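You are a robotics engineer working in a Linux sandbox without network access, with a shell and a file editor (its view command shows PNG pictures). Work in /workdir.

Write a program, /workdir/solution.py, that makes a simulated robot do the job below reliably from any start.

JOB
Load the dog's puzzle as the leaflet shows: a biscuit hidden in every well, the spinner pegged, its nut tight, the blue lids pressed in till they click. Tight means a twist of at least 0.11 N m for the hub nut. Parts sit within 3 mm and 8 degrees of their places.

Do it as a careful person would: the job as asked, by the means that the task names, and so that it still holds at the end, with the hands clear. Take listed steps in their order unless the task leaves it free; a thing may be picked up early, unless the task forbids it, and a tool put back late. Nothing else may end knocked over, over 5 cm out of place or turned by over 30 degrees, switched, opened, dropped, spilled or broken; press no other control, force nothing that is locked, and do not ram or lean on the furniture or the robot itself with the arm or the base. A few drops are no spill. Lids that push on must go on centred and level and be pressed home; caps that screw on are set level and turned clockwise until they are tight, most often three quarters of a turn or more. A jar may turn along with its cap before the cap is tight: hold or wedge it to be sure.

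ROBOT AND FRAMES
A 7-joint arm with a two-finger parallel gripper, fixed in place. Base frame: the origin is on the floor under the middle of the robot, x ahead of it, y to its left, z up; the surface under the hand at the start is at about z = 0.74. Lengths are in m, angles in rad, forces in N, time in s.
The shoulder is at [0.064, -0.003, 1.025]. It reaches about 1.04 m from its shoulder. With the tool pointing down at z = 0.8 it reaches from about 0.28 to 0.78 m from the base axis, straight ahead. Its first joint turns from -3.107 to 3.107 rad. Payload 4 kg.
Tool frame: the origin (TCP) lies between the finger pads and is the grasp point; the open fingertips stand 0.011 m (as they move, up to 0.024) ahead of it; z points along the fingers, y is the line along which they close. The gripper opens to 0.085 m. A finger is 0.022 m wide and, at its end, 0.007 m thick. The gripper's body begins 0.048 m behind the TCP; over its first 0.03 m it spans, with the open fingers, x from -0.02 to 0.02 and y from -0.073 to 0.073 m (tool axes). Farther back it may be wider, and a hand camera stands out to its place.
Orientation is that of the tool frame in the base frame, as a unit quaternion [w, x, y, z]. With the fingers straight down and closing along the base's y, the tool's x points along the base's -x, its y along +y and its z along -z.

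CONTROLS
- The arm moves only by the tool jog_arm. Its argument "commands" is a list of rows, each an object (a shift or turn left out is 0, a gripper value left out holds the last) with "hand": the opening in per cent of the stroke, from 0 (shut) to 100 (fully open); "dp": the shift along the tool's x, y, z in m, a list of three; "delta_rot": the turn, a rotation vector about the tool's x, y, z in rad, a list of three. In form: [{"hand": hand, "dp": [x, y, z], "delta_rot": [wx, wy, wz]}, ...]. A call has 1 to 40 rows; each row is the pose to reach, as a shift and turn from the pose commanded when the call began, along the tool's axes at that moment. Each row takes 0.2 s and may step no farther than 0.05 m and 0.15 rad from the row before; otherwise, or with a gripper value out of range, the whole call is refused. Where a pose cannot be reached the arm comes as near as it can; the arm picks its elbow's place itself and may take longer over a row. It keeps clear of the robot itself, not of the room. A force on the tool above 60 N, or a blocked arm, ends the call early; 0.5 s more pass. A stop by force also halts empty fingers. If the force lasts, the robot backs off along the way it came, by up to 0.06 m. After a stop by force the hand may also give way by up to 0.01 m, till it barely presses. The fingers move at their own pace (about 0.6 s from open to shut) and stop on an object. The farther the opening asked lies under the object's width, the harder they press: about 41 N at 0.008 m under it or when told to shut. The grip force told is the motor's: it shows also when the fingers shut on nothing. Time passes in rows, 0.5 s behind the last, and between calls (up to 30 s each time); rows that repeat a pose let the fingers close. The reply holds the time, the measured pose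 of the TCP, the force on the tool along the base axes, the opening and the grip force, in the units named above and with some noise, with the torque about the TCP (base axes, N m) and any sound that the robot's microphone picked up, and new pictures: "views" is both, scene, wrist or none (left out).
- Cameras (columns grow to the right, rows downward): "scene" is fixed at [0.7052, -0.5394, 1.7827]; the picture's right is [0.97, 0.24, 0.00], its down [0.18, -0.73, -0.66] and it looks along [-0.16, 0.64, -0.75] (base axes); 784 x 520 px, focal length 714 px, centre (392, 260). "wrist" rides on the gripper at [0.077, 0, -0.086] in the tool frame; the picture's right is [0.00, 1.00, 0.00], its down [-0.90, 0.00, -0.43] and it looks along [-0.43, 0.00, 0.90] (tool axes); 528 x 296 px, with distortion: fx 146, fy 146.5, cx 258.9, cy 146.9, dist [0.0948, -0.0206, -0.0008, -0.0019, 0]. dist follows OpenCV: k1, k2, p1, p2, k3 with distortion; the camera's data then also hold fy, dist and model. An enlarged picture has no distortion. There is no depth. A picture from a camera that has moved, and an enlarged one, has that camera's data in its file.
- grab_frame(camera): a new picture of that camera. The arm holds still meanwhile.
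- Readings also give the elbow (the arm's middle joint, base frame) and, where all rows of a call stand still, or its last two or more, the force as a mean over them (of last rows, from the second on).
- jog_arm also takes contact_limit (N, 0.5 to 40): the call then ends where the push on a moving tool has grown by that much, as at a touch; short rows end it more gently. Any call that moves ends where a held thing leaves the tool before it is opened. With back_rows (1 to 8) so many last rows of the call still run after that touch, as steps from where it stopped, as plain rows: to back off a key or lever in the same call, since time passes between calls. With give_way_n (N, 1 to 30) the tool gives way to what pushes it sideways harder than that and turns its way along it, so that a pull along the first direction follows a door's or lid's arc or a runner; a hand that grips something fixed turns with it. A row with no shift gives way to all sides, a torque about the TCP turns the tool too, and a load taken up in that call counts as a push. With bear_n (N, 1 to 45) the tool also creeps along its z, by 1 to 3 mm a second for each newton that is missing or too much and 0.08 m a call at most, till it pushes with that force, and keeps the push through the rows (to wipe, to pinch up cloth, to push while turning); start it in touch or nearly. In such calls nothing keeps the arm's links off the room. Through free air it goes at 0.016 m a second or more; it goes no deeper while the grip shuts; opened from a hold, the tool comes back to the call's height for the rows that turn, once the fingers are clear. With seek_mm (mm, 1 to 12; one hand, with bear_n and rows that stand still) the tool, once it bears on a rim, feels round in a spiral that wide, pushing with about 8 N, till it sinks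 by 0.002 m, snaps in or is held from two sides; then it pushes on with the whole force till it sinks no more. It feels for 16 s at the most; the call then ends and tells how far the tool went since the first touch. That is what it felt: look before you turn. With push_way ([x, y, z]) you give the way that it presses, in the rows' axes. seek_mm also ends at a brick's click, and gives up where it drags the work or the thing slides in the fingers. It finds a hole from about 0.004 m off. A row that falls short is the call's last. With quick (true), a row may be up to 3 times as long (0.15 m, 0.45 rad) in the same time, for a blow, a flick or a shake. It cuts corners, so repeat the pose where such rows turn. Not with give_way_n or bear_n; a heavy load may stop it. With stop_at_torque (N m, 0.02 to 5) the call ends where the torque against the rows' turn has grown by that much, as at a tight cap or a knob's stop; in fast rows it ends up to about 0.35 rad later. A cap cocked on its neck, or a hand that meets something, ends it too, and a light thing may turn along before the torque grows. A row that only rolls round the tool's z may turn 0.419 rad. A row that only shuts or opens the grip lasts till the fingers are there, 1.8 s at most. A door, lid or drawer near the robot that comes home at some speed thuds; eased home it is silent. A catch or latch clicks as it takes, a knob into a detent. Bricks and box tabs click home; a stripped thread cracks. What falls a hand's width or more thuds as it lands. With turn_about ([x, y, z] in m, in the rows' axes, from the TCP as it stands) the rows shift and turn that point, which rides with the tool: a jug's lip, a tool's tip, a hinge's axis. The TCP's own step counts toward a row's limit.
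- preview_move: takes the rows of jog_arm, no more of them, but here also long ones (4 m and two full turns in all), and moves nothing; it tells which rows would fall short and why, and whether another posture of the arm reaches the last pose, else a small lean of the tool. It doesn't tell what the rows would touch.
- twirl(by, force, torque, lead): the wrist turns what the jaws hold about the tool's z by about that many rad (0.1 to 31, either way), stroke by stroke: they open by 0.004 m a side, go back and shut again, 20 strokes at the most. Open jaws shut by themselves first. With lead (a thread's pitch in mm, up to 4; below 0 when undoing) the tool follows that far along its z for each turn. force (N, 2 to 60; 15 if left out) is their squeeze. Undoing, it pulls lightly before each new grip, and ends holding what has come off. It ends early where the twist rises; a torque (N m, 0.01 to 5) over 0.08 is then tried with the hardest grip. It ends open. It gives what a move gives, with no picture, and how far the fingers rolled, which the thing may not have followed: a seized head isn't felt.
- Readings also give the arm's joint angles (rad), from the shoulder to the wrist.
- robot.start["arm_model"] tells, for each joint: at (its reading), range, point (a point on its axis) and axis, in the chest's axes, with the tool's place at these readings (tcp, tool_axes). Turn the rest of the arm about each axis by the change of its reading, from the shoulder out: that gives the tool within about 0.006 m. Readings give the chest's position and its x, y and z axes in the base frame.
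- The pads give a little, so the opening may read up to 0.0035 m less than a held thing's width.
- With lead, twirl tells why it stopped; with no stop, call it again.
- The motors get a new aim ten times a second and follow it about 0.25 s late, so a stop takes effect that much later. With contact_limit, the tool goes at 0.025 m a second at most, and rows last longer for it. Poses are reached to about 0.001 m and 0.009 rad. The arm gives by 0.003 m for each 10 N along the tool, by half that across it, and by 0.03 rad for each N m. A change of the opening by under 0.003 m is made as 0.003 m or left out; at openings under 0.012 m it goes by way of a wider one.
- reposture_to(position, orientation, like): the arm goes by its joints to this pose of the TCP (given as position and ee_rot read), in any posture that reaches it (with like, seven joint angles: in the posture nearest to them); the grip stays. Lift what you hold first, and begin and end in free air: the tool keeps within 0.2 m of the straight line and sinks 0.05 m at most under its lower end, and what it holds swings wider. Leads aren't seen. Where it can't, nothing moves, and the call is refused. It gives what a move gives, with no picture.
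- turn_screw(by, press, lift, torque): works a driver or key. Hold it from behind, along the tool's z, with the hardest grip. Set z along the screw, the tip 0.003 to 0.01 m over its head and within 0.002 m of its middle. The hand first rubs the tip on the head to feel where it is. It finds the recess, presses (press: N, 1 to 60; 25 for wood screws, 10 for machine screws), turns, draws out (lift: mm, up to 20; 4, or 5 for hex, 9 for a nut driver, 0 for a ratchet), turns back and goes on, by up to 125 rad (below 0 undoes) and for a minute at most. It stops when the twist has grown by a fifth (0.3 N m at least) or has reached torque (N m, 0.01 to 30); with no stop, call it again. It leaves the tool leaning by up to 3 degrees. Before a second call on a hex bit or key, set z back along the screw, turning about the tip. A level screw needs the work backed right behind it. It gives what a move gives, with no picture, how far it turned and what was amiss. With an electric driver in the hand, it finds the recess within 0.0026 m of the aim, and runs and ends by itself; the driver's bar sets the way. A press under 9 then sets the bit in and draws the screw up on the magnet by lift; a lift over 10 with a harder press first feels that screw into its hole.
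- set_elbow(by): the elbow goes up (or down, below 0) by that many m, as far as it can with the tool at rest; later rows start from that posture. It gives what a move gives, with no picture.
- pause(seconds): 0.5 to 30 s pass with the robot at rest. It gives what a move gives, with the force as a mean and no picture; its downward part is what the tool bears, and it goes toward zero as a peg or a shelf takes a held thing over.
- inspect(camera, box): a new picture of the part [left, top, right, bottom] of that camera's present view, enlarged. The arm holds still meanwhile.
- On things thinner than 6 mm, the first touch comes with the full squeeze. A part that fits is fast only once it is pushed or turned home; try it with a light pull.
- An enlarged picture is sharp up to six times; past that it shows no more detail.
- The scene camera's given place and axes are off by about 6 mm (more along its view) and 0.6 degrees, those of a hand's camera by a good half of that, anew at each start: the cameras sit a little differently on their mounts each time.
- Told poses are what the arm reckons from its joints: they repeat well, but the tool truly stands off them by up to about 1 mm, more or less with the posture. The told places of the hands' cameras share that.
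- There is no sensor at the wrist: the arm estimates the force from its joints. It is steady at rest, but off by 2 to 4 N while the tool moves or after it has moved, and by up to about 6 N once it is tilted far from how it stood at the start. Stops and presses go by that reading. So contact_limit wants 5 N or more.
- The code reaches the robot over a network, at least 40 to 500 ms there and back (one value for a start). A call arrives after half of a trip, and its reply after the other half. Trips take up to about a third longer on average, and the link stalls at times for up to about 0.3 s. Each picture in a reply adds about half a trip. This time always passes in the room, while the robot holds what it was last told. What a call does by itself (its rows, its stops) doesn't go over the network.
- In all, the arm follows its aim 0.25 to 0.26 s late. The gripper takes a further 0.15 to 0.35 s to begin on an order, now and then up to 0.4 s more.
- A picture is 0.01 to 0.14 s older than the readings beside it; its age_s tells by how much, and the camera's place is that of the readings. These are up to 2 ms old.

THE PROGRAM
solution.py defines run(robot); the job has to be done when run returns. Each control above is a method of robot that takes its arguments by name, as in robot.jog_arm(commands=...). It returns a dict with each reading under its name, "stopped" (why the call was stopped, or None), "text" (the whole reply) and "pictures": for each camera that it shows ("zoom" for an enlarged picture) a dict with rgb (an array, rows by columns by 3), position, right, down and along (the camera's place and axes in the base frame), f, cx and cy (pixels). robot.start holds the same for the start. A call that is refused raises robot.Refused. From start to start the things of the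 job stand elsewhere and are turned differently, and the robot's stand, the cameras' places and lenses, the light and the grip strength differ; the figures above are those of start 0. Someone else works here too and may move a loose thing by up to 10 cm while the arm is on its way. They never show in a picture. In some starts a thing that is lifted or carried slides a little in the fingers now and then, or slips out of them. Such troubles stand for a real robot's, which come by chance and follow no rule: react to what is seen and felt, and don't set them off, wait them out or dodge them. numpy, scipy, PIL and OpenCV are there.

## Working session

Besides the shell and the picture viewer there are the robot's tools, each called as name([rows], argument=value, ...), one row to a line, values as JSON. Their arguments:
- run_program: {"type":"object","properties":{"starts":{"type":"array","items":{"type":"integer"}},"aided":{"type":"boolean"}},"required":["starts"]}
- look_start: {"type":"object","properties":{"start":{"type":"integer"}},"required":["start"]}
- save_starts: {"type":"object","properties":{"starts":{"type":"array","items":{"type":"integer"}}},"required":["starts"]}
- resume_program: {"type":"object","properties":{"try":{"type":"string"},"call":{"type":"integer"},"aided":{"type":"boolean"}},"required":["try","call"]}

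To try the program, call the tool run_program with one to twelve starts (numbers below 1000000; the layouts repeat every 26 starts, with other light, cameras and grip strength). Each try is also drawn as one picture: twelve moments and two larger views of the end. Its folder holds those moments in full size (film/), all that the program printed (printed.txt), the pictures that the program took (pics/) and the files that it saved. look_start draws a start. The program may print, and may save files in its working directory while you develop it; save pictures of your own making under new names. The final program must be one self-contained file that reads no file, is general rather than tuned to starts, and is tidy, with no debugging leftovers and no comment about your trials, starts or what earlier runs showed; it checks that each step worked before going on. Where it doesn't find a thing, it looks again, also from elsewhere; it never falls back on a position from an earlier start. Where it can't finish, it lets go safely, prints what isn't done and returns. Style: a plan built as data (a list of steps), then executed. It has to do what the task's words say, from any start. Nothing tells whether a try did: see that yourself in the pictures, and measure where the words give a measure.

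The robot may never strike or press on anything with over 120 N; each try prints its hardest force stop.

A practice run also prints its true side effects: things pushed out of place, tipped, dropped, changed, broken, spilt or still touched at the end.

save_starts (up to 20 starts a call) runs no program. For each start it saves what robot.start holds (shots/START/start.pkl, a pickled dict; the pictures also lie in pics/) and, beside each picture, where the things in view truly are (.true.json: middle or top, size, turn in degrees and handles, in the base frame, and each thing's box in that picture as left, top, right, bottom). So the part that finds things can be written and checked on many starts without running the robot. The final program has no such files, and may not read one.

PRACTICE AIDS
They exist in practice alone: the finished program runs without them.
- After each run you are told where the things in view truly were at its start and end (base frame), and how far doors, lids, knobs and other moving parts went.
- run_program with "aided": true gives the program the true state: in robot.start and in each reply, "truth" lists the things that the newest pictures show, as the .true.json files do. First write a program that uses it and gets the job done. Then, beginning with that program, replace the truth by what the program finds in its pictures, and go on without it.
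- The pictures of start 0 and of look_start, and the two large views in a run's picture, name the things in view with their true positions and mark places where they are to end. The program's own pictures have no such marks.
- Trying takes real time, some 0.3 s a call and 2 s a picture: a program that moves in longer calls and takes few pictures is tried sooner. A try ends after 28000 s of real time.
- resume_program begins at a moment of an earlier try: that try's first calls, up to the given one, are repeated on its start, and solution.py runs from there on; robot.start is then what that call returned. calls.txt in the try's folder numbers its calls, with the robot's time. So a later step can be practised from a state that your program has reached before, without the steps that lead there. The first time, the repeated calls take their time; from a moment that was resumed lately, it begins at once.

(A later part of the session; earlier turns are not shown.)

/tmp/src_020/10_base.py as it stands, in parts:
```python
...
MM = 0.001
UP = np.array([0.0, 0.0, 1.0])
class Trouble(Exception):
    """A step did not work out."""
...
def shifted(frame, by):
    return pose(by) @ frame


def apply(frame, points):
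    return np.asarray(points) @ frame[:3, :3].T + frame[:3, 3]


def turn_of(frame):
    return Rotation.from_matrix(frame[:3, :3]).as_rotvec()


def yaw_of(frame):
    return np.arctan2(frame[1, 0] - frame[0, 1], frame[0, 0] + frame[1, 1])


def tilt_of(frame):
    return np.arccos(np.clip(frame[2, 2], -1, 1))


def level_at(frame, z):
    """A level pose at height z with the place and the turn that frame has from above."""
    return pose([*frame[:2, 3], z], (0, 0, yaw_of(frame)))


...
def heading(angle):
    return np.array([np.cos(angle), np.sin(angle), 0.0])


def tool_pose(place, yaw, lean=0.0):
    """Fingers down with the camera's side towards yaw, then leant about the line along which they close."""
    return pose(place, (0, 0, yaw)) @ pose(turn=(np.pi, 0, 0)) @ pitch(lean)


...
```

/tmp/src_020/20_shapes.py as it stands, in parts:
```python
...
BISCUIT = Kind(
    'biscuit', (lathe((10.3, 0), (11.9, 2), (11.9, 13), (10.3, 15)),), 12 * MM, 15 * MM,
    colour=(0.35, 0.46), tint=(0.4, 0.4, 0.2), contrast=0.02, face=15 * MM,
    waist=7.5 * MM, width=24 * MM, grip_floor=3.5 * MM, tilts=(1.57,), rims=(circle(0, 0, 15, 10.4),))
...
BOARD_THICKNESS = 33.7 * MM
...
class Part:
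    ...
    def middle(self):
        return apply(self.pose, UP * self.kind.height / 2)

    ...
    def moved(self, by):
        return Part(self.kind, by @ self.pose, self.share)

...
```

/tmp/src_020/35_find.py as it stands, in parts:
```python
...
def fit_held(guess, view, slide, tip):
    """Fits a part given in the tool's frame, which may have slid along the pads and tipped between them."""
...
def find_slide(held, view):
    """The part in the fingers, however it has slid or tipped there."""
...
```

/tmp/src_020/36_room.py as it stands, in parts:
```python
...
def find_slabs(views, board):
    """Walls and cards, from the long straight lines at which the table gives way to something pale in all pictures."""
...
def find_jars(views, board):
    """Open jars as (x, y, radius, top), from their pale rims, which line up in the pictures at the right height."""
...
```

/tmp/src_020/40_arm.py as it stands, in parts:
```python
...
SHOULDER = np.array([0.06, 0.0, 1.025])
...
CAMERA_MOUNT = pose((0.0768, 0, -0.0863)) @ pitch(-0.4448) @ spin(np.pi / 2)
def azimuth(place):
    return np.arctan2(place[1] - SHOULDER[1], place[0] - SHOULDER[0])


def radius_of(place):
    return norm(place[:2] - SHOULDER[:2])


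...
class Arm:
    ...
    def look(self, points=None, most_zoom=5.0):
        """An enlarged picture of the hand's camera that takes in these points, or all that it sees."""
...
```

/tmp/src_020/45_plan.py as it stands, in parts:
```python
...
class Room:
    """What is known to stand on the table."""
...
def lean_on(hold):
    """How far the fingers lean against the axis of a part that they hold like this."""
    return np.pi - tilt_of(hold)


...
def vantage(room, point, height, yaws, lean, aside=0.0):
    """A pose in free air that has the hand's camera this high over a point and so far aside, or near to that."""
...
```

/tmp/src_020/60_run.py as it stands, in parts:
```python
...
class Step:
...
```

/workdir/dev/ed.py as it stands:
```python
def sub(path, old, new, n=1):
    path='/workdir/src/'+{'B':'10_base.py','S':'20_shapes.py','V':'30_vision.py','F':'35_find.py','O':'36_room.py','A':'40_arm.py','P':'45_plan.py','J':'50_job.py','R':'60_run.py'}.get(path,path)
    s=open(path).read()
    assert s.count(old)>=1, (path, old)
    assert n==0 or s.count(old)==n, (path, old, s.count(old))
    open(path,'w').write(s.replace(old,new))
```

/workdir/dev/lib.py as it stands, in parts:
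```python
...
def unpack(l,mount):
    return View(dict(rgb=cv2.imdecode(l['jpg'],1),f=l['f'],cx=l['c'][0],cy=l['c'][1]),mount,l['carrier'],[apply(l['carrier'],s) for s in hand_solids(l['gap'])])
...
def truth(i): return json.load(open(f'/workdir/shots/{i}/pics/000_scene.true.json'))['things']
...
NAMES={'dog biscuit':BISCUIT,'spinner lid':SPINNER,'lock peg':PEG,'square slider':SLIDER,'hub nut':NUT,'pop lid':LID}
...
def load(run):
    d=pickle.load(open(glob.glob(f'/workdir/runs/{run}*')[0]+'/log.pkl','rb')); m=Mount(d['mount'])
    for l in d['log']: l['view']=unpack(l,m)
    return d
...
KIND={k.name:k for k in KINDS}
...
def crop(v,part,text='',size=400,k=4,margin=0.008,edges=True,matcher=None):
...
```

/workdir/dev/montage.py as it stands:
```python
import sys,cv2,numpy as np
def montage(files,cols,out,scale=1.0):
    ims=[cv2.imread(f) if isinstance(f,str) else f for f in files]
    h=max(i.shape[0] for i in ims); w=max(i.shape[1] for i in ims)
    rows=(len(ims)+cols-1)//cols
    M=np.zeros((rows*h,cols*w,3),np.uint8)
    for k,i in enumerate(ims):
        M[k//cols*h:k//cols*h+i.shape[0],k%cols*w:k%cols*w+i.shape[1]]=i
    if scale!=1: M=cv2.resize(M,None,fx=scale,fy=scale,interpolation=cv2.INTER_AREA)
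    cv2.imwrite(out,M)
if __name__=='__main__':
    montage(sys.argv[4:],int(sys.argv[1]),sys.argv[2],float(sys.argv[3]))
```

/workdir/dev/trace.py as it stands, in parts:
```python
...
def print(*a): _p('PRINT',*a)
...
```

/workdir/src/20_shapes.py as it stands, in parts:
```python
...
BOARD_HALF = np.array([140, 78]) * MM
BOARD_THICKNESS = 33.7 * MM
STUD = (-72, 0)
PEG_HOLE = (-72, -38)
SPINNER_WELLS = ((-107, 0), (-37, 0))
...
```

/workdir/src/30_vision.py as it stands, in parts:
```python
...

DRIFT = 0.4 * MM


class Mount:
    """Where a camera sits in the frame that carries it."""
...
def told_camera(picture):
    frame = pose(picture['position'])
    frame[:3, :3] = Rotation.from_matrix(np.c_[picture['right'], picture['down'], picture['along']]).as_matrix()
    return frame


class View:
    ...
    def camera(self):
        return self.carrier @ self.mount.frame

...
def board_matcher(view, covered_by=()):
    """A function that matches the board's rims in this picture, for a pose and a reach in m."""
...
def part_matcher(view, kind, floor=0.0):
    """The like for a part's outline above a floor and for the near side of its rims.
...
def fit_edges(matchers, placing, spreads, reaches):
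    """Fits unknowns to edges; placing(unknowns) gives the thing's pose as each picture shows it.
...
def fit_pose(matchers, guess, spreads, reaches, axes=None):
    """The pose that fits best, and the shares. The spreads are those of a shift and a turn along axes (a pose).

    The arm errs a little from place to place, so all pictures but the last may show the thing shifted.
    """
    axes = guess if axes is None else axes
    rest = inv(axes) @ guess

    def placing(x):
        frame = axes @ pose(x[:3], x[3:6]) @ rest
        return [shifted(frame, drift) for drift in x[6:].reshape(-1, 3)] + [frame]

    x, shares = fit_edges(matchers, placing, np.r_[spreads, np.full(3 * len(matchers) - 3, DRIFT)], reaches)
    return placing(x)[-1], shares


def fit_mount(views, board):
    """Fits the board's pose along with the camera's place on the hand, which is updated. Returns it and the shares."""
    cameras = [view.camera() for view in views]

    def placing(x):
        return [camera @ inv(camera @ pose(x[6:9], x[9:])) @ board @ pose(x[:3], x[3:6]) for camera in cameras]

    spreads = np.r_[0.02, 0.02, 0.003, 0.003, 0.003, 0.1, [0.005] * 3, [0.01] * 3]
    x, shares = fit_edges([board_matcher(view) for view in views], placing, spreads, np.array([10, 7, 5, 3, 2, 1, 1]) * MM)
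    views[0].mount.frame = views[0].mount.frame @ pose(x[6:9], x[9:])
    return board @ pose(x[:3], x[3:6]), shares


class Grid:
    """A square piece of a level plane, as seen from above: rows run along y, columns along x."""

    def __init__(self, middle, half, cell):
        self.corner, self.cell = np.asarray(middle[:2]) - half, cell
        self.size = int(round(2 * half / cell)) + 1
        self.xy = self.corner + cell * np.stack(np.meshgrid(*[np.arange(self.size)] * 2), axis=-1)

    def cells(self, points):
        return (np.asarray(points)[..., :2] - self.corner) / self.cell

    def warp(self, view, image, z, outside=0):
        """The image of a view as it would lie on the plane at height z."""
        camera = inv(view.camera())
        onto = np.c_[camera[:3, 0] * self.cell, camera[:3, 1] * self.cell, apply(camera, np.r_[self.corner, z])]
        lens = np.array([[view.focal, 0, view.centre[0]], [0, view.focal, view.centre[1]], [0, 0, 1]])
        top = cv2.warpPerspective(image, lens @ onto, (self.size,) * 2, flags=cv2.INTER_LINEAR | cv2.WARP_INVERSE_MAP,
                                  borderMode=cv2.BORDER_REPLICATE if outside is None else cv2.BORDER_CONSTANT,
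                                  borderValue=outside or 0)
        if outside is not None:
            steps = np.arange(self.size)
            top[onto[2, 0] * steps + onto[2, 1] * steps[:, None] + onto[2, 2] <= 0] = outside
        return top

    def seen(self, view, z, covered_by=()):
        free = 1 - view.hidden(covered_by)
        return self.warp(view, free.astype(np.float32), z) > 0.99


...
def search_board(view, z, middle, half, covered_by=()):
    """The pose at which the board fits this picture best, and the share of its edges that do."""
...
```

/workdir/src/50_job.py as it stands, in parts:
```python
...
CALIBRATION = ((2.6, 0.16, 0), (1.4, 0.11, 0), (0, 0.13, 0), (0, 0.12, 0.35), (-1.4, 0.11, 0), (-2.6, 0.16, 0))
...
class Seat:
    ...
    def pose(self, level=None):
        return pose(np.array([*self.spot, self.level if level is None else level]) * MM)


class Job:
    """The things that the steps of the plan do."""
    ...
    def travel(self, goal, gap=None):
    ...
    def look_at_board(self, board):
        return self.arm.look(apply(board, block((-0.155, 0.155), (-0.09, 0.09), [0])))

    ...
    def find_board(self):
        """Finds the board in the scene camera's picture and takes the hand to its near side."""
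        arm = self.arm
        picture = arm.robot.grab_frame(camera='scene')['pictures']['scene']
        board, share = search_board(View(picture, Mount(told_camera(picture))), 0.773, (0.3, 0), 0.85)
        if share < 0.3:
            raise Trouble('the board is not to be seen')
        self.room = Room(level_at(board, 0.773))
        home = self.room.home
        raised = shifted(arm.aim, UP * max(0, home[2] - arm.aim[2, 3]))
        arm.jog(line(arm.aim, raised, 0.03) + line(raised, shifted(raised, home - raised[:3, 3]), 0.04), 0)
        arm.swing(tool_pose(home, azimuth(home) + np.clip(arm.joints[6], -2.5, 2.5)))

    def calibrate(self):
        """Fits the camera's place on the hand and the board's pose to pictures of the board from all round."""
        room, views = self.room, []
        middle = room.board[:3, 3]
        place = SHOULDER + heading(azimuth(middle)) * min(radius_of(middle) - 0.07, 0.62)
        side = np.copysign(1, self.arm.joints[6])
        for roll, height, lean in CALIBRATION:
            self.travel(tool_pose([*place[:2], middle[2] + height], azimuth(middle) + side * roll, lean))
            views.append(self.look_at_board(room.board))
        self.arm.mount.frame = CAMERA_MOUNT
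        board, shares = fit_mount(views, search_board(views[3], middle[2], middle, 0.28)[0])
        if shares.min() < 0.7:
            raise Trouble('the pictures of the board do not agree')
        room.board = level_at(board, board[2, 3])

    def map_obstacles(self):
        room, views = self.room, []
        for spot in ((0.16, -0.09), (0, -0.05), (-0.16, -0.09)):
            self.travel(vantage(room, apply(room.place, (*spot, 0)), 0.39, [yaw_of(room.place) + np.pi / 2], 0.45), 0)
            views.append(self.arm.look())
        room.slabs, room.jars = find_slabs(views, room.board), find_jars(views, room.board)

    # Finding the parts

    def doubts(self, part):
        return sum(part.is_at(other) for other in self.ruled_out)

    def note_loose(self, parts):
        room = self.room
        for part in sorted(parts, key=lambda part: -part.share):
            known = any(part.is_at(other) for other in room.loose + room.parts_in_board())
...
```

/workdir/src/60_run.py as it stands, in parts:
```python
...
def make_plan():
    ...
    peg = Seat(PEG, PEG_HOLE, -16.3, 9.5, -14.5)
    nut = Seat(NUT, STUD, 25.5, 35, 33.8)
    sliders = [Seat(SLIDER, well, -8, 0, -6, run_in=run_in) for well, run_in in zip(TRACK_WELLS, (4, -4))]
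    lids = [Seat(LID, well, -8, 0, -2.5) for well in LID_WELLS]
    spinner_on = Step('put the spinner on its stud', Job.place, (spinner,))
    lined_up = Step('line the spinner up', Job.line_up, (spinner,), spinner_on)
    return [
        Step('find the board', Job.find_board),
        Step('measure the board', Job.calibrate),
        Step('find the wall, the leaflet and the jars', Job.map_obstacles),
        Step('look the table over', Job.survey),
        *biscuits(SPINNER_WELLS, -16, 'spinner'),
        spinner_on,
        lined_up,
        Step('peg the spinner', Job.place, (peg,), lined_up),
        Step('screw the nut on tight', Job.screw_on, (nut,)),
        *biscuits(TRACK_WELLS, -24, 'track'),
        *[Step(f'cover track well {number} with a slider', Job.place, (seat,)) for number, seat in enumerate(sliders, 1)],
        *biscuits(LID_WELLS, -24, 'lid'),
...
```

```bash
cd /workdir/dev && cat > t_cal3.py <<'EOF'
exec(open('lib.py').read())
np.set_printoptions(precision=1)
def fit_mount2(views, board, dt, dr, zs=0.003):
    def placing(x):
        mount=views[0].mount.frame
        return [v.camera() @ inv(v.carrier @ pose(e[:3],e[3:]) @ mount @ pose(x[6:9], x[9:12])) @ board @ pose(x[:3], x[3:6]) for v,e in zip(views,x[12:].reshape(-1,6))]
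    spreads = np.r_[0.02, 0.02, zs, 0.003, 0.003, 0.1, [0.005] * 3, [0.01] * 3, ([dt]*3+[dr]*3)*len(views)]
    x, shares = fit_edges([board_matcher(view) for view in views], placing, spreads, np.array([10, 7, 5, 3, 2, 1, 1]) * MM)
    views[0].mount.frame = views[0].mount.frame @ pose(x[6:9], x[9:12])
    return board @ pose(x[:3], x[3:6]), shares
if __name__=='__main__':
  for run in sys.argv[1:]:
    d=pickle.load(open(f'/workdir/runs/{run}/log.pkl','rb')); m=Mount(d['mount']); st=int(run.split('start')[1]); L=d['log']
    C=[unpack(l,m) for l in L if l['tag']=='calibrate'][:6]; W=[unpack(l,m) for l in L if l['tag']=='wide'][:3]
    FB=[l for l in L if l['tag']=='fit_board']; FB=FB[::max(1,len(FB)//14)]
    FV=[unpack(l,m) for l in FB]
    tb=[t for t in truth(st%26) if 'board' in t['name']][0]; top=np.array(tb.get('top',tb.get('centre')))
    for name,V,dt,dr in (('old',C,1e-7,1e-7),('C+n',C,0.4*MM,0.001),('CW',C+W,0.4*MM,0.001),('CW r2',C+W,0.4*MM,0.002),('CW r0',C+W,0.4*MM,1e-7)):
        m.frame=CAMERA_MOUNT; middle=L[0]['board'][:3,3]
        b,sh=fit_mount2(V,search_board(V[3],middle[2],middle,0.28)[0],dt,dr); b=level_at(b,b[2,3])
        fits=[]
        for l,v in zip(FB,FV):
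            cov=[apply(l['board']@p,s) for n,p in l['seated'] if n!='biscuit' for s in KIND[n].solids]+([apply(v.carrier@l['held'][1],s) for s in KIND[l['held'][0]].solids] if l['held'] else [])
            f,s=fit_pose([board_matcher(v,cov)],b,(0.005,0.005,1e-5,1e-5,1e-5,0.05),np.array([4,2,1,1])*MM)
            e=inv(b)@f; fits.append([*(e[:2,3]*1000),yaw_of(e)*1000,s[0]])
        fits=np.array(fits); dm=inv(CAMERA_MOUNT)@m.frame
        print(st,name.ljust(6),'b-true',(b[:3,3]-top)*1000,'mount',dm[:3,3]*1000,turn_of(dm)*1000,'rms',np.sqrt((fits[:,:3]**2).mean(0)).round(2).tolist(),'sd',fits[:,:3].std(0).round(2).tolist(),'share',fits[:,3].mean().round(3),sh.min().round(2),flush=True)
EOF
(python t_cal3.py 020_start{26,27,29,31} > /tmp/a.txt & python t_cal3.py 020_start{33,35,38,51} > /tmp/b.txt; wait); cat /tmp/a.txt /tmp/b.txt
```

```text
26 old    b-true [0.2 0.1 0.2] mount [ 0.6 -1.5  2.7] [-0.2 -0.2 -5.6] rms [0.38, 0.23, 2.01] sd [0.17, 0.22, 1.18] share 0.956 0.96
26 C+n    b-true [ 0.4 -0.   0.6] mount [ 1.  -1.6  2.2] [-1.5 -1.9 -3.1] rms [0.24, 0.27, 1.94] sd [0.19, 0.27, 1.09] share 0.956 0.96
26 CW     b-true [0.3 0.1 1.6] mount [ 0.9 -1.2  1.3] [-1.6 -1.1 -3.5] rms [0.42, 0.27, 1.83] sd [0.2, 0.25, 1.08] share 0.956 0.91
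26 CW r2  b-true [0.3 0.  1.6] mount [ 0.9 -1.2  1.3] [-1.7 -1.1 -3.4] rms [0.39, 0.27, 1.79] sd [0.2, 0.25, 1.07] share 0.955 0.91
26 CW r0  b-true [0.3 0.1 1.6] mount [ 0.9 -1.1  1.3] [-1.4 -1.1 -3.5] rms [0.44, 0.28, 1.84] sd [0.21, 0.25, 1.08] share 0.955 0.91
27 old    b-true [ 0.8 -1.   0.7] mount [0.4 4.6 4.6] [-3.1  0.4 -6.2] rms [0.44, 0.7, 1.07] sd [0.41, 0.7, 0.89] share 0.959 0.97
27 C+n    b-true [ 0.8 -1.2  1.7] mount [0.7 4.7 3.6] [-4.1 -1.1 -3.2] rms [0.38, 0.45, 1.07] sd [0.38, 0.45, 0.83] share 0.966 0.97
27 CW     b-true [ 0.8 -1.4  2.4] mount [1. 5. 3.] [-4.4 -2.4  0.8] rms [0.45, 0.29, 1.07] sd [0.45, 0.29, 0.83] share 0.965 0.88
27 CW r2  b-true [ 0.8 -1.4  2.5] mount [1.  5.  2.9] [-4.3 -2.4  0.7] rms [0.45, 0.3, 1.11] sd [0.45, 0.3, 0.83] share 0.966 0.88
27 CW r0  b-true [ 0.8 -1.4  2.4] mount [1.  4.9 3. ] [-4.5 -2.4  0.9] rms [0.45, 0.29, 1.03] sd [0.45, 0.29, 0.84] share 0.965 0.88
29 old    b-true [ 0.4 -0.  -0. ] mount [-0.2 -0.8 -8.2] [ -2.9  -1.5 -10.1] rms [0.44, 0.38, 4.03] sd [0.25, 0.31, 2.51] share 0.963 0.97
29 C+n    b-true [ 0.7 -0.2 -2. ] mount [ 0.1 -1.5 -6.5] [-2.8 -3.1 -7.2] rms [0.36, 0.29, 3.97] sd [0.32, 0.28, 2.47] share 0.963 0.96
29 CW     b-true [ 0.5  0.  -0.2] mount [-0.  -0.9 -8.1] [-3.6 -2.1 -9.2] rms [0.46, 0.47, 3.99] sd [0.26, 0.25, 2.46] share 0.963 0.88
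29 CW r2  b-true [ 0.6  0.  -0.6] mount [-0.  -1.1 -7.7] [-3.8 -2.  -9.3] rms [0.46, 0.43, 3.94] sd [0.26, 0.24, 2.44] share 0.963 0.89
29 CW r0  b-true [ 0.5 -0.   0.1] mount [-0.  -0.8 -8.4] [-3.4 -2.2 -9.2] rms [0.45, 0.5, 4.01] sd [0.26, 0.26, 2.47] share 0.963 0.88
31 old    b-true [ 2.  -0.3  1.7] mount [-5.   0.1 -3.1] [-3.6 -8.5 -0.8] rms [0.69, 0.61, 1.83] sd [0.67, 0.6, 1.17] share 0.969 0.94
31 C+n    b-true [1.9 0.  1.2] mount [-5.4  0.3 -2.5] [-2.3 -6.5 -4.4] rms [0.53, 0.37, 2.04] sd [0.52, 0.33, 1.2] share 0.973 0.94
31 CW     b-true [1.5 0.6 2.3] mount [-6.   0.7 -3.6] [ -3.   -2.8 -11.8] rms [0.45, 0.55, 2.12] sd [0.38, 0.32, 1.15] share 0.973 0.88
31 CW r2  b-true [1.6 0.5 2.1] mount [-6.   0.6 -3.3] [ -3.   -3.  -11.4] rms [0.43, 0.53, 2.05] sd [0.38, 0.3, 1.15] share 0.973 0.88
31 CW r0  b-true [1.5 0.6 2.4] mount [-6.1  0.7 -3.7] [ -3.   -2.7 -11.9] rms [0.46, 0.56, 2.18] sd [0.37, 0.33, 1.14] share 0.973 0.87
33 old    b-true [ 0.3 -0.2 -0.3] mount [-0.4  1.9 -0.5] [2.3 0.5 3.9] rms [0.15, 0.2, 0.51] sd [0.15, 0.18, 0.5] share 0.915 0.95
33 C+n    b-true [ 0.4 -0.2 -0.6] mount [-0.5  1.8 -0.3] [2.2 0.8 4.3] rms [0.17, 0.19, 0.54] sd [0.17, 0.19, 0.48] share 0.914 0.95
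33 CW     b-true [ 0.3 -0.1  0.2] mount [-0.7  2.  -1. ] [1.6 1.8 3.1] rms [0.23, 0.18, 0.57] sd [0.15, 0.18, 0.52] share 0.914 0.85
33 CW r2  b-true [ 0.3 -0.1 -0. ] mount [-0.7  1.9 -0.8] [1.5 1.7 3.2] rms [0.22, 0.17, 0.54] sd [0.15, 0.17, 0.51] share 0.914 0.85
33 CW r0  b-true [ 0.3 -0.1  0.2] mount [-0.7  2.  -1. ] [1.6 1.8 3.1] rms [0.24, 0.19, 0.58] sd [0.16, 0.18, 0.52] share 0.914 0.85
35 old    b-true [0.9 0.6 0.2] mount [-1.8 -0.9  0.4] [ 1.1  4.5 -6.3] rms [1.03, 0.83, 1.46] sd [0.8, 0.83, 1.18] share 0.932 0.92
35 C+n    b-true [0.9 0.2 0.4] mount [-1.1 -1.2  0.2] [-0.2  1.7 -0.7] rms [0.53, 0.39, 1.27] sd [0.44, 0.37, 1.09] share 0.942 0.92
35 CW     b-true [ 0.9 -0.2  1.9] mount [-0.7 -0.8 -1.1] [-1.1 -0.5  5.6] rms [0.21, 0.32, 1.28] sd [0.19, 0.29, 1.06] share 0.944 0.84
35 CW r2  b-true [ 0.9 -0.2  1.6] mount [-0.7 -0.9 -0.8] [-1.1 -0.6  5.4] rms [0.2, 0.32, 1.19] sd [0.19, 0.29, 1.02] share 0.945 0.84
35 CW r0  b-true [ 0.9 -0.2  2. ] mount [-0.7 -0.7 -1.3] [-1.1 -0.5  5.8] rms [0.22, 0.33, 1.38] sd [0.2, 0.31, 1.08] share 0.942 0.84
38 old    b-true [ 0.3 -0.6  0. ] mount [ 1.8  1.9 -0.2] [-1.8  0.2  2.4] rms [0.17, 0.11, 0.78] sd [0.14, 0.1, 0.46] share 0.938 0.95
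38 C+n    b-true [ 0.2 -0.6  0. ] mount [ 1.9  1.8 -0.2] [-2.2  0.1  1.5] rms [0.14, 0.11, 0.81] sd [0.14, 0.1, 0.44] share 0.937 0.95
38 CW     b-true [ 0.2 -0.5  1.3] mount [ 1.8  2.2 -1.3] [-2.7  0.7  1.2] rms [0.15, 0.19, 0.77] sd [0.13, 0.15, 0.45] share 0.937 0.86
38 CW r2  b-true [ 0.2 -0.5  1.1] mount [ 1.8  2.2 -1.2] [-2.8  0.7  1. ] rms [0.15, 0.2, 0.72] sd [0.13, 0.16, 0.44] share 0.937 0.86
38 CW r0  b-true [ 0.2 -0.5  1.4] mount [ 1.7  2.3 -1.4] [-2.7  0.8  1.4] rms [0.14, 0.19, 0.76] sd [0.12, 0.14, 0.45] share 0.937 0.86
51 old    b-true [ 0.7 -0.  -1.3] mount [-2.3  0.4 10.3] [ 3.1  7.3 -3.7] rms [0.89, 0.65, 6.34] sd [0.27, 0.32, 3.11] share 0.951 0.94
51 C+n    b-true [ 0.7 -0.3  1.4] mount [-1.9  1.3  7.9] [ 2.7  5.5 -1.3] rms [1.17, 0.6, 6.45] sd [0.46, 0.36, 3.08] share 0.951 0.94
51 CW     b-true [ 0.5 -0.1  1.8] mount [-2.2  1.4  7.6] [ 2.3  7.6 -4.3] rms [0.76, 0.66, 6.48] sd [0.37, 0.37, 3.15] share 0.952 0.84
51 CW r2  b-true [ 0.5 -0.1  1.9] mount [-2.2  1.4  7.5] [ 2.4  7.3 -4. ] rms [0.78, 0.62, 6.42] sd [0.38, 0.36, 3.14] share 0.952 0.84
51 CW r0  b-true [ 0.5 -0.1  1.8] mount [-2.3  1.4  7.6] [ 2.3  7.8 -4.4] rms [0.74, 0.67, 6.52] sd [0.37, 0.37, 3.14] share 0.953 0.83
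```

```bash
cd /workdir && cat > /tmp/e2.py <<'EOF'
exec(open('dev/ed.py').read())
s=open('src/30_vision.py').read()
a=s.index('def fit_mount('); b=s.index('class Grid:')
new='''def fit_mount(views, board):
    """Fits the board's pose along with the camera's place on the hand, which is updated. Returns it and the shares."""
    cameras = [view.camera() for view in views]

    def placing(x):
        return [camera @ inv(camera @ pose(x[6:9], x[9:12])) @ shifted(board @ pose(x[:3], x[3:6]), drift)
                for camera, drift in zip(cameras, x[12:].reshape(-1, 3))]

    spreads = np.r_[0.02, 0.02, 0.001, 0.003, 0.003, 0.1, [0.005] * 3, [0.01] * 3, [DRIFT] * 3 * len(views)]
    x, shares = fit_edges([board_matcher(view) for view in views], placing, spreads, np.array([10, 7, 5, 3, 2, 1, 1]) * MM)
    views[0].mount.frame = views[0].mount.frame @ pose(x[6:9], x[9:12])
    return board @ pose(x[:3], x[3:6]), shares


'''
open('src/30_vision.py','w').write(s[:a]+new+s[b:])
sub('V','''
DRIFT = 0.4 * MM

''','''
DRIFT = 0.4 * MM        # how far the arm's errors may shift a thing from one picture to another

''')
sub('V','''    """The pose that fits best, and the shares. The spreads are those of a shift and a turn along axes (a pose).

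    The arm errs a little from place to place, so all pictures but the last may show the thing shifted.
    """''','''    """The pose as the last picture shows it, and the shares. The spreads are of a shift and a turn along axes (a pose)."""''')
s=open('src/50_job.py').read()
a=s.index('    def calibrate(self):'); b=s.index('    # Finding the parts')
new='''    def fit_camera(self, views):
        """Fits the camera's place on the hand and the board's pose to pictures of the board."""
        room, self.arm.mount.frame = self.room, CAMERA_MOUNT
        guess, _ = search_board(views[3], BOARD_TOP, room.board[:3, 3], 0.28)
        board, shares = fit_mount(views, level_at(guess, BOARD_TOP))
        if shares.min() < 0.7:
            raise Trouble('the pictures of the board do not agree')
        room.board = level_at(board, board[2, 3])

    def measure_room(self):
        """Looks at the board from all round to get to know the camera, and from high up to find the obstacles too."""
        room, close, wide = self.room, [], []
        middle = room.board[:3, 3]
        place = SHOULDER + heading(azimuth(middle)) * min(radius_of(middle) - 0.07, 0.62)
        side = np.copysign(1, self.arm.joints[6])
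        for roll, height, lean in CALIBRATION:
            self.travel(tool_pose([*place[:2], middle[2] + height], azimuth(middle) + side * roll, lean))
            close.append(self.look_at_board(room.board))
        self.fit_camera(close)
        for spot in ((0.16, -0.09), (0, -0.05), (-0.16, -0.09)):
            self.travel(vantage(room, apply(room.place, (*spot, 0)), 0.39, [yaw_of(room.place) + np.pi / 2], 0.45), 0)
            close.append(self.look_at_board(room.board))
            wide.append(self.arm.look())
        self.fit_camera(close)
        room.slabs, room.jars = find_slabs(wide, room.board), find_jars(wide, room.board)

'''
open('src/50_job.py','w').write(s[:a]+new+s[b:])
sub('J',"Mount(told_camera(picture))), 0.773, (0.3, 0), 0.85)","Mount(told_camera(picture))), BOARD_TOP, (0.3, 0), 0.85)")
sub('J',"Room(level_at(board, 0.773))","Room(level_at(board, BOARD_TOP))")
sub('S',"BOARD_THICKNESS = 33.7 * MM\n","BOARD_THICKNESS = 33.7 * MM\nBOARD_TOP = 0.74 + BOARD_THICKNESS      # about\n")
sub('R',"""        Step('measure the board', Job.calibrate),
        Step('find the wall, the leaflet and the jars', Job.map_obstacles),
""","""        Step('measure the board and what stands round it', Job.measure_room),
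""")
EOF
python /tmp/e2.py && sed -n 1,12p src/30_vision.py
```

```text
# ----------------------------------------------------------------------------------------- pictures and edge fits

DRIFT = 0.4 * MM        # how far the arm's errors may shift a thing from one picture to another


class Mount:
    """Where a camera sits in the frame that carries it."""

    def __init__(self, frame):
        self.frame = frame
```

```bash
cd /workdir && sed -n 40,66p runs/020_start51/trace.txt | cut -c1-220; ls runs/020_start51; grep -n -i -B3 -A3 refus runs/020_start51/calls.txt | cut -c1-330 | head -30; grep -c REFUSED runs/0{16,17,18,19,20}*/trace.txt
```

```text
    lower True off [0.3 0.2 0. ] [-0.2  0.2  0.1] part [-107.2    0.4   -0.9] [ 0.2 -0.1 79.8]
  set_in -> True
    #26 see_seated
  see_seated -> <biscuit [-107.2    0.6  -16. ] [-0.1 -0.1 -0. ] 1.00> true-est [-0.7  0.5 -0.3] tilt 0
place biscuit@(-37, 0) t=131 call=70
  choose -> <biscuit [160.7 702.9 738.9] [ 0.  0. -0.] 0.70>
  pick <biscuit [160.7 702.9 738.9] [ 0.  0. -0.] 0.70> [445.2 529.9 773.7] [  0.   0. -48.] t=131 call=70
    #27 examine
    #28 examine
    adopt <biscuit [160.7 702.6 739.8] [0. 0. 0.] 0.63> true-est [-1.7  0.4 -0.3] tilt 0
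    #29 pick
    adopt <biscuit [160.5 702.6 739.5] [ 0. -0. -0.] 0.62> true-est [-1.5  0.4 -0. ] tilt 0
    lower True off [-0.8  0.2 -0.1] [-0.1 -0.   0.1] part 
    #30 pick
  held [ 7.6  0.1 29.8] [ -4.6  16.8 -29.9] gap 0.024 lean 0.3
  set_in biscuit@(-37, 0) t=177 call=86
    REFUSED reposture_to it found no way there; nothing moved
PRINT put a biscuit into spinner well 2: it found no way there; nothing moved
recover t=178 call=88
  set_down t=178 call=88
      #31 measure_held
      slide [ 0.3 -0.2  0.2] [-0.2 -0.3 -0. ] 0.98
    measure_held -> True [ 7.7  0.1 29.7] [ -4.6  16.9 -29.9] 0.98 true-est [-0.1 -0.2  0.5] tilt 0
    lower True off [-0.4 -0.5 -0.6] [0.1 0.  0.1] part [-356.2  -95.4  -33.5] [-0.  -0.1 48. ]
place biscuit@(-37, 0) t=195 call=95
  choose -> <biscuit [160.6 703.1 739.2] [0. 0. 0.] 1.00>
  pick <biscuit [160.6 703.1 739.2] [0. 0. 0.] 1.00> [445.2 529.9 773.7] [  0.   0. -48.] t=195 call=95
calls.txt
film
film.png
log.pkl
pics
printed.txt
solution.py
trace.txt
runs/016_start0/trace.txt:0
runs/016_start10/trace.txt:0
runs/016_start3/trace.txt:0
runs/016_start5/trace.txt:0
runs/020_start26/trace.txt:0
runs/020_start27/trace.txt:0
runs/020_start29/trace.txt:0
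runs/020_start31/trace.txt:0
runs/020_start33/trace.txt:0
runs/020_start35/trace.txt:0
runs/020_start38/trace.txt:0
runs/020_start51/trace.txt:1grep: runs/017*/trace.txt: No such file or directory
grep: runs/018*/trace.txt: No such file or directory
grep: runs/019*/trace.txt: No such file or directory
```

```bash
cd /workdir && sed -n 84,92p runs/020_start51/calls.txt | cut -c1-420; grep -n -E 'slide|measure_held -> False' runs/020_start51/trace.txt | sed -n 1,60p | cut -c1-170 | awk 'NR>0' | grep -B1 False; sed -n 684,700p runs/020_start51/trace.txt | cut -c1-200
```

```text
84 173.1 s jog_arm
85 173.4 s inspect
86 177.1 s jog_arm
87 178.4 s reposture_to
88 179.2 s inspect
89 180.8 s reposture_to
90 182.1 s pause
91 187.3 s jog_arm
92 190.2 s jog_arm
695:      slide [-0.8  0.8  7. ] [ 0.3 -0.1  0. ] 0.93
696:    measure_held -> False [-5.3 -0.9 23.2] [-22.6 -32.1  67.5] 0.93 true-est [ 0.   0.5 -5.4] tilt 0
  pick <biscuit [338.7 869.4 744. ] [38.3 11.1 -1.8] 0.80> [515.9 392.4 773.8] [  0.   -0.  -47.6] t=1850 call=770
    #243 examine
    #244 examine
    adopt <biscuit [339.3 865.5 738.4] [-0. -0.  0.] 0.61> true-est [-1.3  0.5  1.1] tilt 0
    #245 pick
    adopt <biscuit [339.3 865.5 738.6] [-0. -0. -0.] 0.66> true-est [-1.3  0.5  0.9] tilt 0
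    lower True off [-0.9 -0.1  0. ] [ 0.  -0.1 -0. ] part 
    #246 pick
  held [-9.9  0.1 28.4] [-22.8 -32.4  67.4] gap 0.0232 lean 0.65
  set_in biscuit@(112, -40) t=1886 call=786
      #247 measure_held
      slide [-0.8  0.8  7. ] [ 0.3 -0.1  0. ] 0.93
    measure_held -> False [-5.3 -0.9 23.2] [-22.6 -32.1  67.5] 0.93 true-est [ 0.   0.5 -5.4] tilt 0
PRINT put a biscuit into lid well 3: the biscuit can not be set in as it is held
recover t=1896 call=790
  set_down t=1896 call=790
      #248 measure_held
```

```bash
cd /workdir/dev && cat > /tmp/v3.py <<'EOF'
exec(open('lib.py').read())
d=pickle.load(open('/workdir/runs/020_start51/log.pkl','rb')); m=Mount(d['mount']); ims=[]
l=d['log'][247]; v=unpack(l,m); held=Part(KIND[l['held'][0]],l['held'][1])
still,slid=fit_held(held,v,0.3*MM,0.003),find_slide(held,v)
f3=fit_held(held,v,3*MM,0.05)
for p in (held,still,f3,slid): ims.append(crop(v,p.moved(v.carrier),f'{p.share:.2f} {((inv(held.pose)@p.pose)[:3,3]*1000).round(1)}',size=450,k=4))
montage(ims,4,'/workdir/tmp/m.png',1.0)
EOF
python /tmp/v3.py; cat t_held.py
```

```text
exec(open('lib.py').read())
def evaluate(runs,verbose=True):
  for run in runs:
    d=load(run); L=d['log']; table=d['board'][2,3]-BOARD_THICKNESS
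    for i,l in enumerate(L):
        if l['tag']!='pick' or i+1>=len(L): continue
        nxt=next((m for m in L[i+1:i+3] if m['held']),None)
        if nxt is None: continue
        kind=KIND[nxt['held'][0]]; hold=nxt['held'][1]
        row=[]
        for m in (L[i-2],L[i-1],l,nxt):
            v=m['view']; exp=Part(kind,(v.carrier if m is nxt else l['view'].carrier)@hold)
            f=refit(exp,[v],3*MM,5*MM,0.002)
            ref=v.carrier if m is nxt else l['view'].carrier
            dd=(inv(ref)@f.pose-hold)[:3,3]*1000
            row.append(f"{dd[0]:5.1f} {dd[1]:5.1f} {dd[2]:5.1f} {np.degrees(yaw_of(inv(exp.pose)@f.pose)):5.1f} {f.share:.2f}")
        print(f'{i:3d} {kind.name[:6]:6s} z0={1000*(Part(kind,l["view"].carrier@hold).bottom()-table):4.1f} |',' | '.join(row))
if __name__=='__main__': evaluate(sys.argv[1:])
```

View /workdir/tmp/m.png

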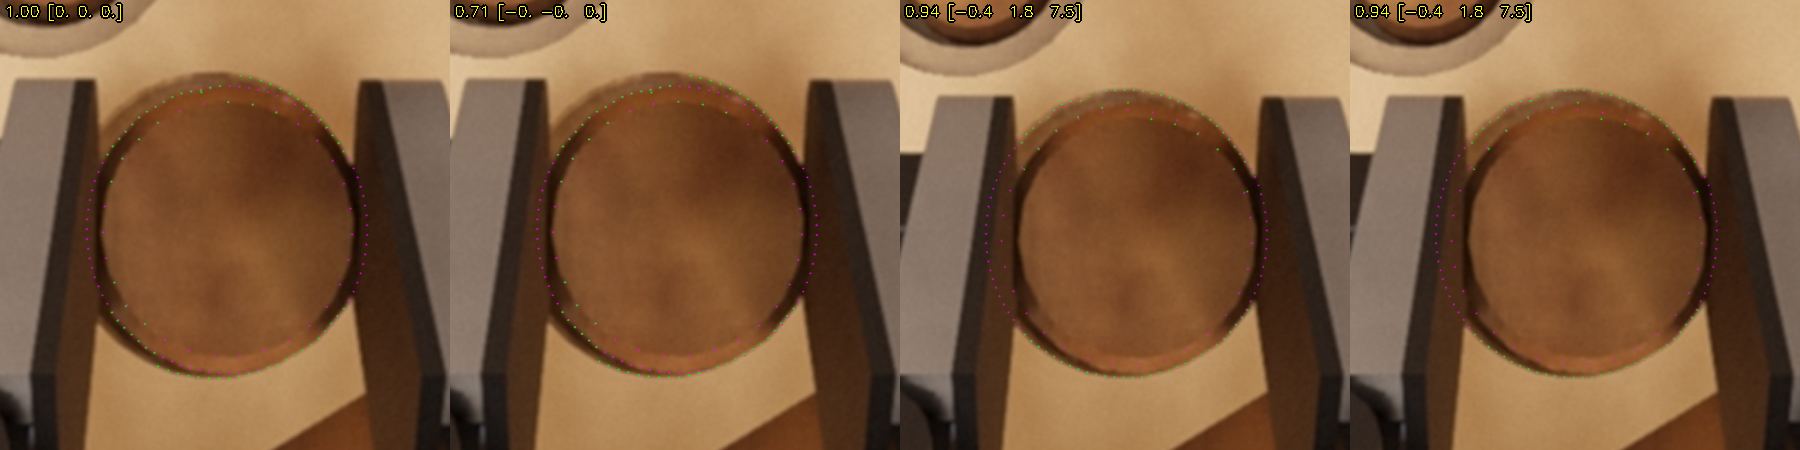

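```bash
cd /workdir/dev && cat > t_held2.py <<'EOF'
exec(open('lib.py').read())
np.set_printoptions(precision=1)
def fit_held2(guess, view, slide, tip):
    kind = guess.kind
    axes = view.carrier @ pose(apply(guess.pose, kind.waist * UP))
    twist = tip if kind is BISCUIT else 0.003
    frame, shares = fit_pose([part_matcher(view, kind)], view.carrier @ guess.pose,
                             (max(slide, 1 * MM), 1 * MM, slide, twist, tip, 0.05 if kind.sides else twist),
                             np.geomspace(max(slide, 2 * MM), 0.8 * MM, 5), axes)
    return Part(kind, inv(view.carrier) @ frame, shares[0])
old=fit_held
for run in sys.argv[1:]:
    d=pickle.load(open(f'/workdir/runs/{run}/log.pkl','rb')); m=Mount(d['mount'])
    for i,l in enumerate(d['log']):
        if l['tag']!='measure_held': continue
        v=unpack(l,m); held=Part(KIND[l['held'][0]],l['held'][1]); row=[]
        ts=l['truth']; 
        nxt=d['log'][min(i+1,len(d['log'])-1)]
        tr=[t for t in (ts['things'] if isinstance(ts,dict) else ts) if NAMES.get(t['name']) is held.kind and 'centre' in t]
        big=False
        for fit_held in (old,fit_held2):
            still,slid=fit_held(held,v,0.3*MM,0.003),find_slide(held,v); s=inv(held.pose)@slid.pose
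            took=slid.share > max(0.55, still.share + 0.06) and (norm(s[:3, 3]) > 1.5 * MM or tilt_of(s) > 0.04)
            big|=took
            mid=slid.moved(v.carrier).middle(); e=min([np.array(t['centre'])-mid for t in tr],key=norm)*1000 if tr else None
            row.append(f"{'TOOK' if took else '    '} {still.share:.2f} {slid.share:.2f} {s[:3,3]*1000} {np.degrees(turn_of(s))} err {e}")
        if big: print(run[4:],i,held.kind.name,'lean',round(lean_on(held.pose),2),*row,sep=' | ')
EOF
(python t_held2.py 020_start{26,27,29,31} > /tmp/a.txt & python t_held2.py 020_start{33,35,38,51} > /tmp/b.txt; wait); cat /tmp/a.txt /tmp/b.txt
```

```text
start29 | 30 | biscuit | lean | 0.15 | TOOK 0.82 0.91 [ 0.3  0.4 -2.3] [ 0.2 -0.1 -0. ] err [ 0.5  0.6 -0.7] | TOOK 0.82 0.93 [ 0.3  0.4 -2.3] [ 0.1 -0.2  0.1] err [ 0.5  0.6 -0.6]
start31 | 107 | biscuit | lean | 0.0 |      0.87 0.91 [-0.8 -0.8 -1.3] [-0.1  0.2  0. ] err [-1.3  1.  -1.4] | TOOK 0.87 0.93 [-0.7 -0.8 -1.3] [-0.4 -0.1 -0.3] err [-1.3  1.  -1.4]
start35 | 144 | slider | lean | 0.0 | TOOK 0.80 0.93 [-0.9  0.2 -0.8] [ 0.3  2.5 -0.4] err [ 0.  -0.4 -0.3] | TOOK 0.80 0.93 [-0.9  0.2 -0.8] [ 0.3  2.5 -0.4] err [ 0.  -0.4 -0.3]
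start51 | 247 | biscuit | lean | 0.65 | TOOK 0.71 0.94 [-0.4  1.8  7.5] [ 5.6 -2.  -0. ] err [ 0.1  0.1 -5.9] | TOOK 0.71 0.94 [-0.6  1.9  7.5] [ 5.6 -1.3 -0. ] err [ 0.1  0.1 -5.9]
```

```bash
cd /workdir && grep -n -E '\.waist|\.width|grip_floor|Part\(' src/*.py | cut -c1-200
```

```text
src/20_shapes.py:51:    grip_floor: float       # the fingertips stay above this height
src/20_shapes.py:62:    waist=7.5 * MM, width=24 * MM, grip_floor=3.5 * MM, tilts=(1.57,), rims=(circle(0, 0, 15, 10.4),))
src/20_shapes.py:66:    waist=18 * MM, width=30 * MM, grip_floor=12.5 * MM, tilts=(), sides=1,
src/20_shapes.py:71:    waist=34 * MM, width=21 * MM, grip_floor=29 * MM, tilts=(1.5, np.pi))
src/20_shapes.py:75:    waist=10.5 * MM, width=30 * MM, grip_floor=5 * MM, tilts=(1.57, np.pi), sides=6, most_lean=0.06)
src/20_shapes.py:79:    waist=25 * MM, width=17.6 * MM, grip_floor=15 * MM, tilts=(1.57, 2.1), sides=4)
src/20_shapes.py:83:    waist=25 * MM, width=17.6 * MM, grip_floor=15 * MM, tilts=(1.57, 2.06), most_lean=0.4)
src/20_shapes.py:123:        return Part(self.kind, by @ self.pose, self.share)
src/35_find.py:30:    return Part(kind, shifted(frame, (xy[0] - middle[0], xy[1] - middle[1], level - lowest)))
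src/35_find.py:57:    return Part(kind, frame, shares.mean())
src/35_find.py:65:        return [Part(kind, part.pose @ spin(yaw)) for yaw in yaws]
src/35_find.py:73:    return [Part(kind, frames[np.argmax(paleness)])]
src/35_find.py:119:    axes = view.carrier @ pose(apply(guess.pose, kind.waist * UP))
src/35_find.py:123:    return Part(kind, inv(view.carrier) @ frame, shares[0])
src/35_find.py:128:    waist = pose(apply(held.pose, held.kind.waist * UP))
src/45_plan.py:96:    spot = apply(part.pose, kind.waist * UP)
src/45_plan.py:97:    spot[2] = max(part.bottom() + 3 * MM, spot[2] - kind.waist + kind.grip_floor)
src/45_plan.py:102:    return tool_pose(spot, yaw, lean) @ pose((-across, 0, -fingertip(kind.width)))
src/45_plan.py:121:    costs = room.costs(tools, kind.width + PLAY, room.rise(seat)) + np.repeat(np.abs(tips) * 5, len(yaws))
src/45_plan.py:130:    costs = room.costs(tools, part.kind.width + 2 * PLAY, room.rise(part.pose), part)
src/45_plan.py:147:    balls, best = np.vstack([hand_balls(held.kind.width + PLAY), held_balls(held)]), (np.inf, None)
src/45_plan.py:152:        costs = room.costs(tools, held.kind.width + PLAY, room.rise(pose(spot))) + doubt
src/50_job.py:237:            self.travel(shifted(grip, room.rise(part.pose)), kind.width + 2 * PLAY)
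src/50_job.py:264:        arm.open_to(kind.width - (5 if kind is BISCUIT else 8) * MM)
src/50_job.py:266:        return abs(arm.gap - kind.width + 0.5 * MM) < 3 * MM
src/50_job.py:274:        self.travel(shifted(grip, room.rise(part.pose)), kind.width + 2 * PLAY)
src/50_job.py:430:                room.seated[seat] = Part(seat.kind, seat.pose())
src/50_job.py:444:        home = Part(kind, room.board @ seat.pose())
src/50_job.py:450:                         for turned in turns_of(Part(kind, room.board @ seat.pose(level)), views))
src/50_job.py:463:            self.lose(Part(seat.kind, self.room.board @ seat.pose(0)), 'is not in its seat')
src/50_job.py:487:        self.travel(shifted(grip, room.rise(part.pose)), part.kind.width + 2 * PLAY)
src/50_job.py:504:            grips = [grip_at(Part(SPINNER, hub), yaw, lean) for yaw in YAWS for lean in (0, 0.15)]
src/50_job.py:505:            costs = sum(room.costs([by @ grip for grip in grips], SPINNER.width + PLAY, room.rise(hub), Part(SPINNER, hub))
src/50_job.py:536:        spot = (room.board @ seat.pose(seat.level + 8))[:3, 3] + UP * fingertip(NUT.width)
src/50_job.py:562:        self.room.seated[seat] = Part(LID, seat.pose())
```

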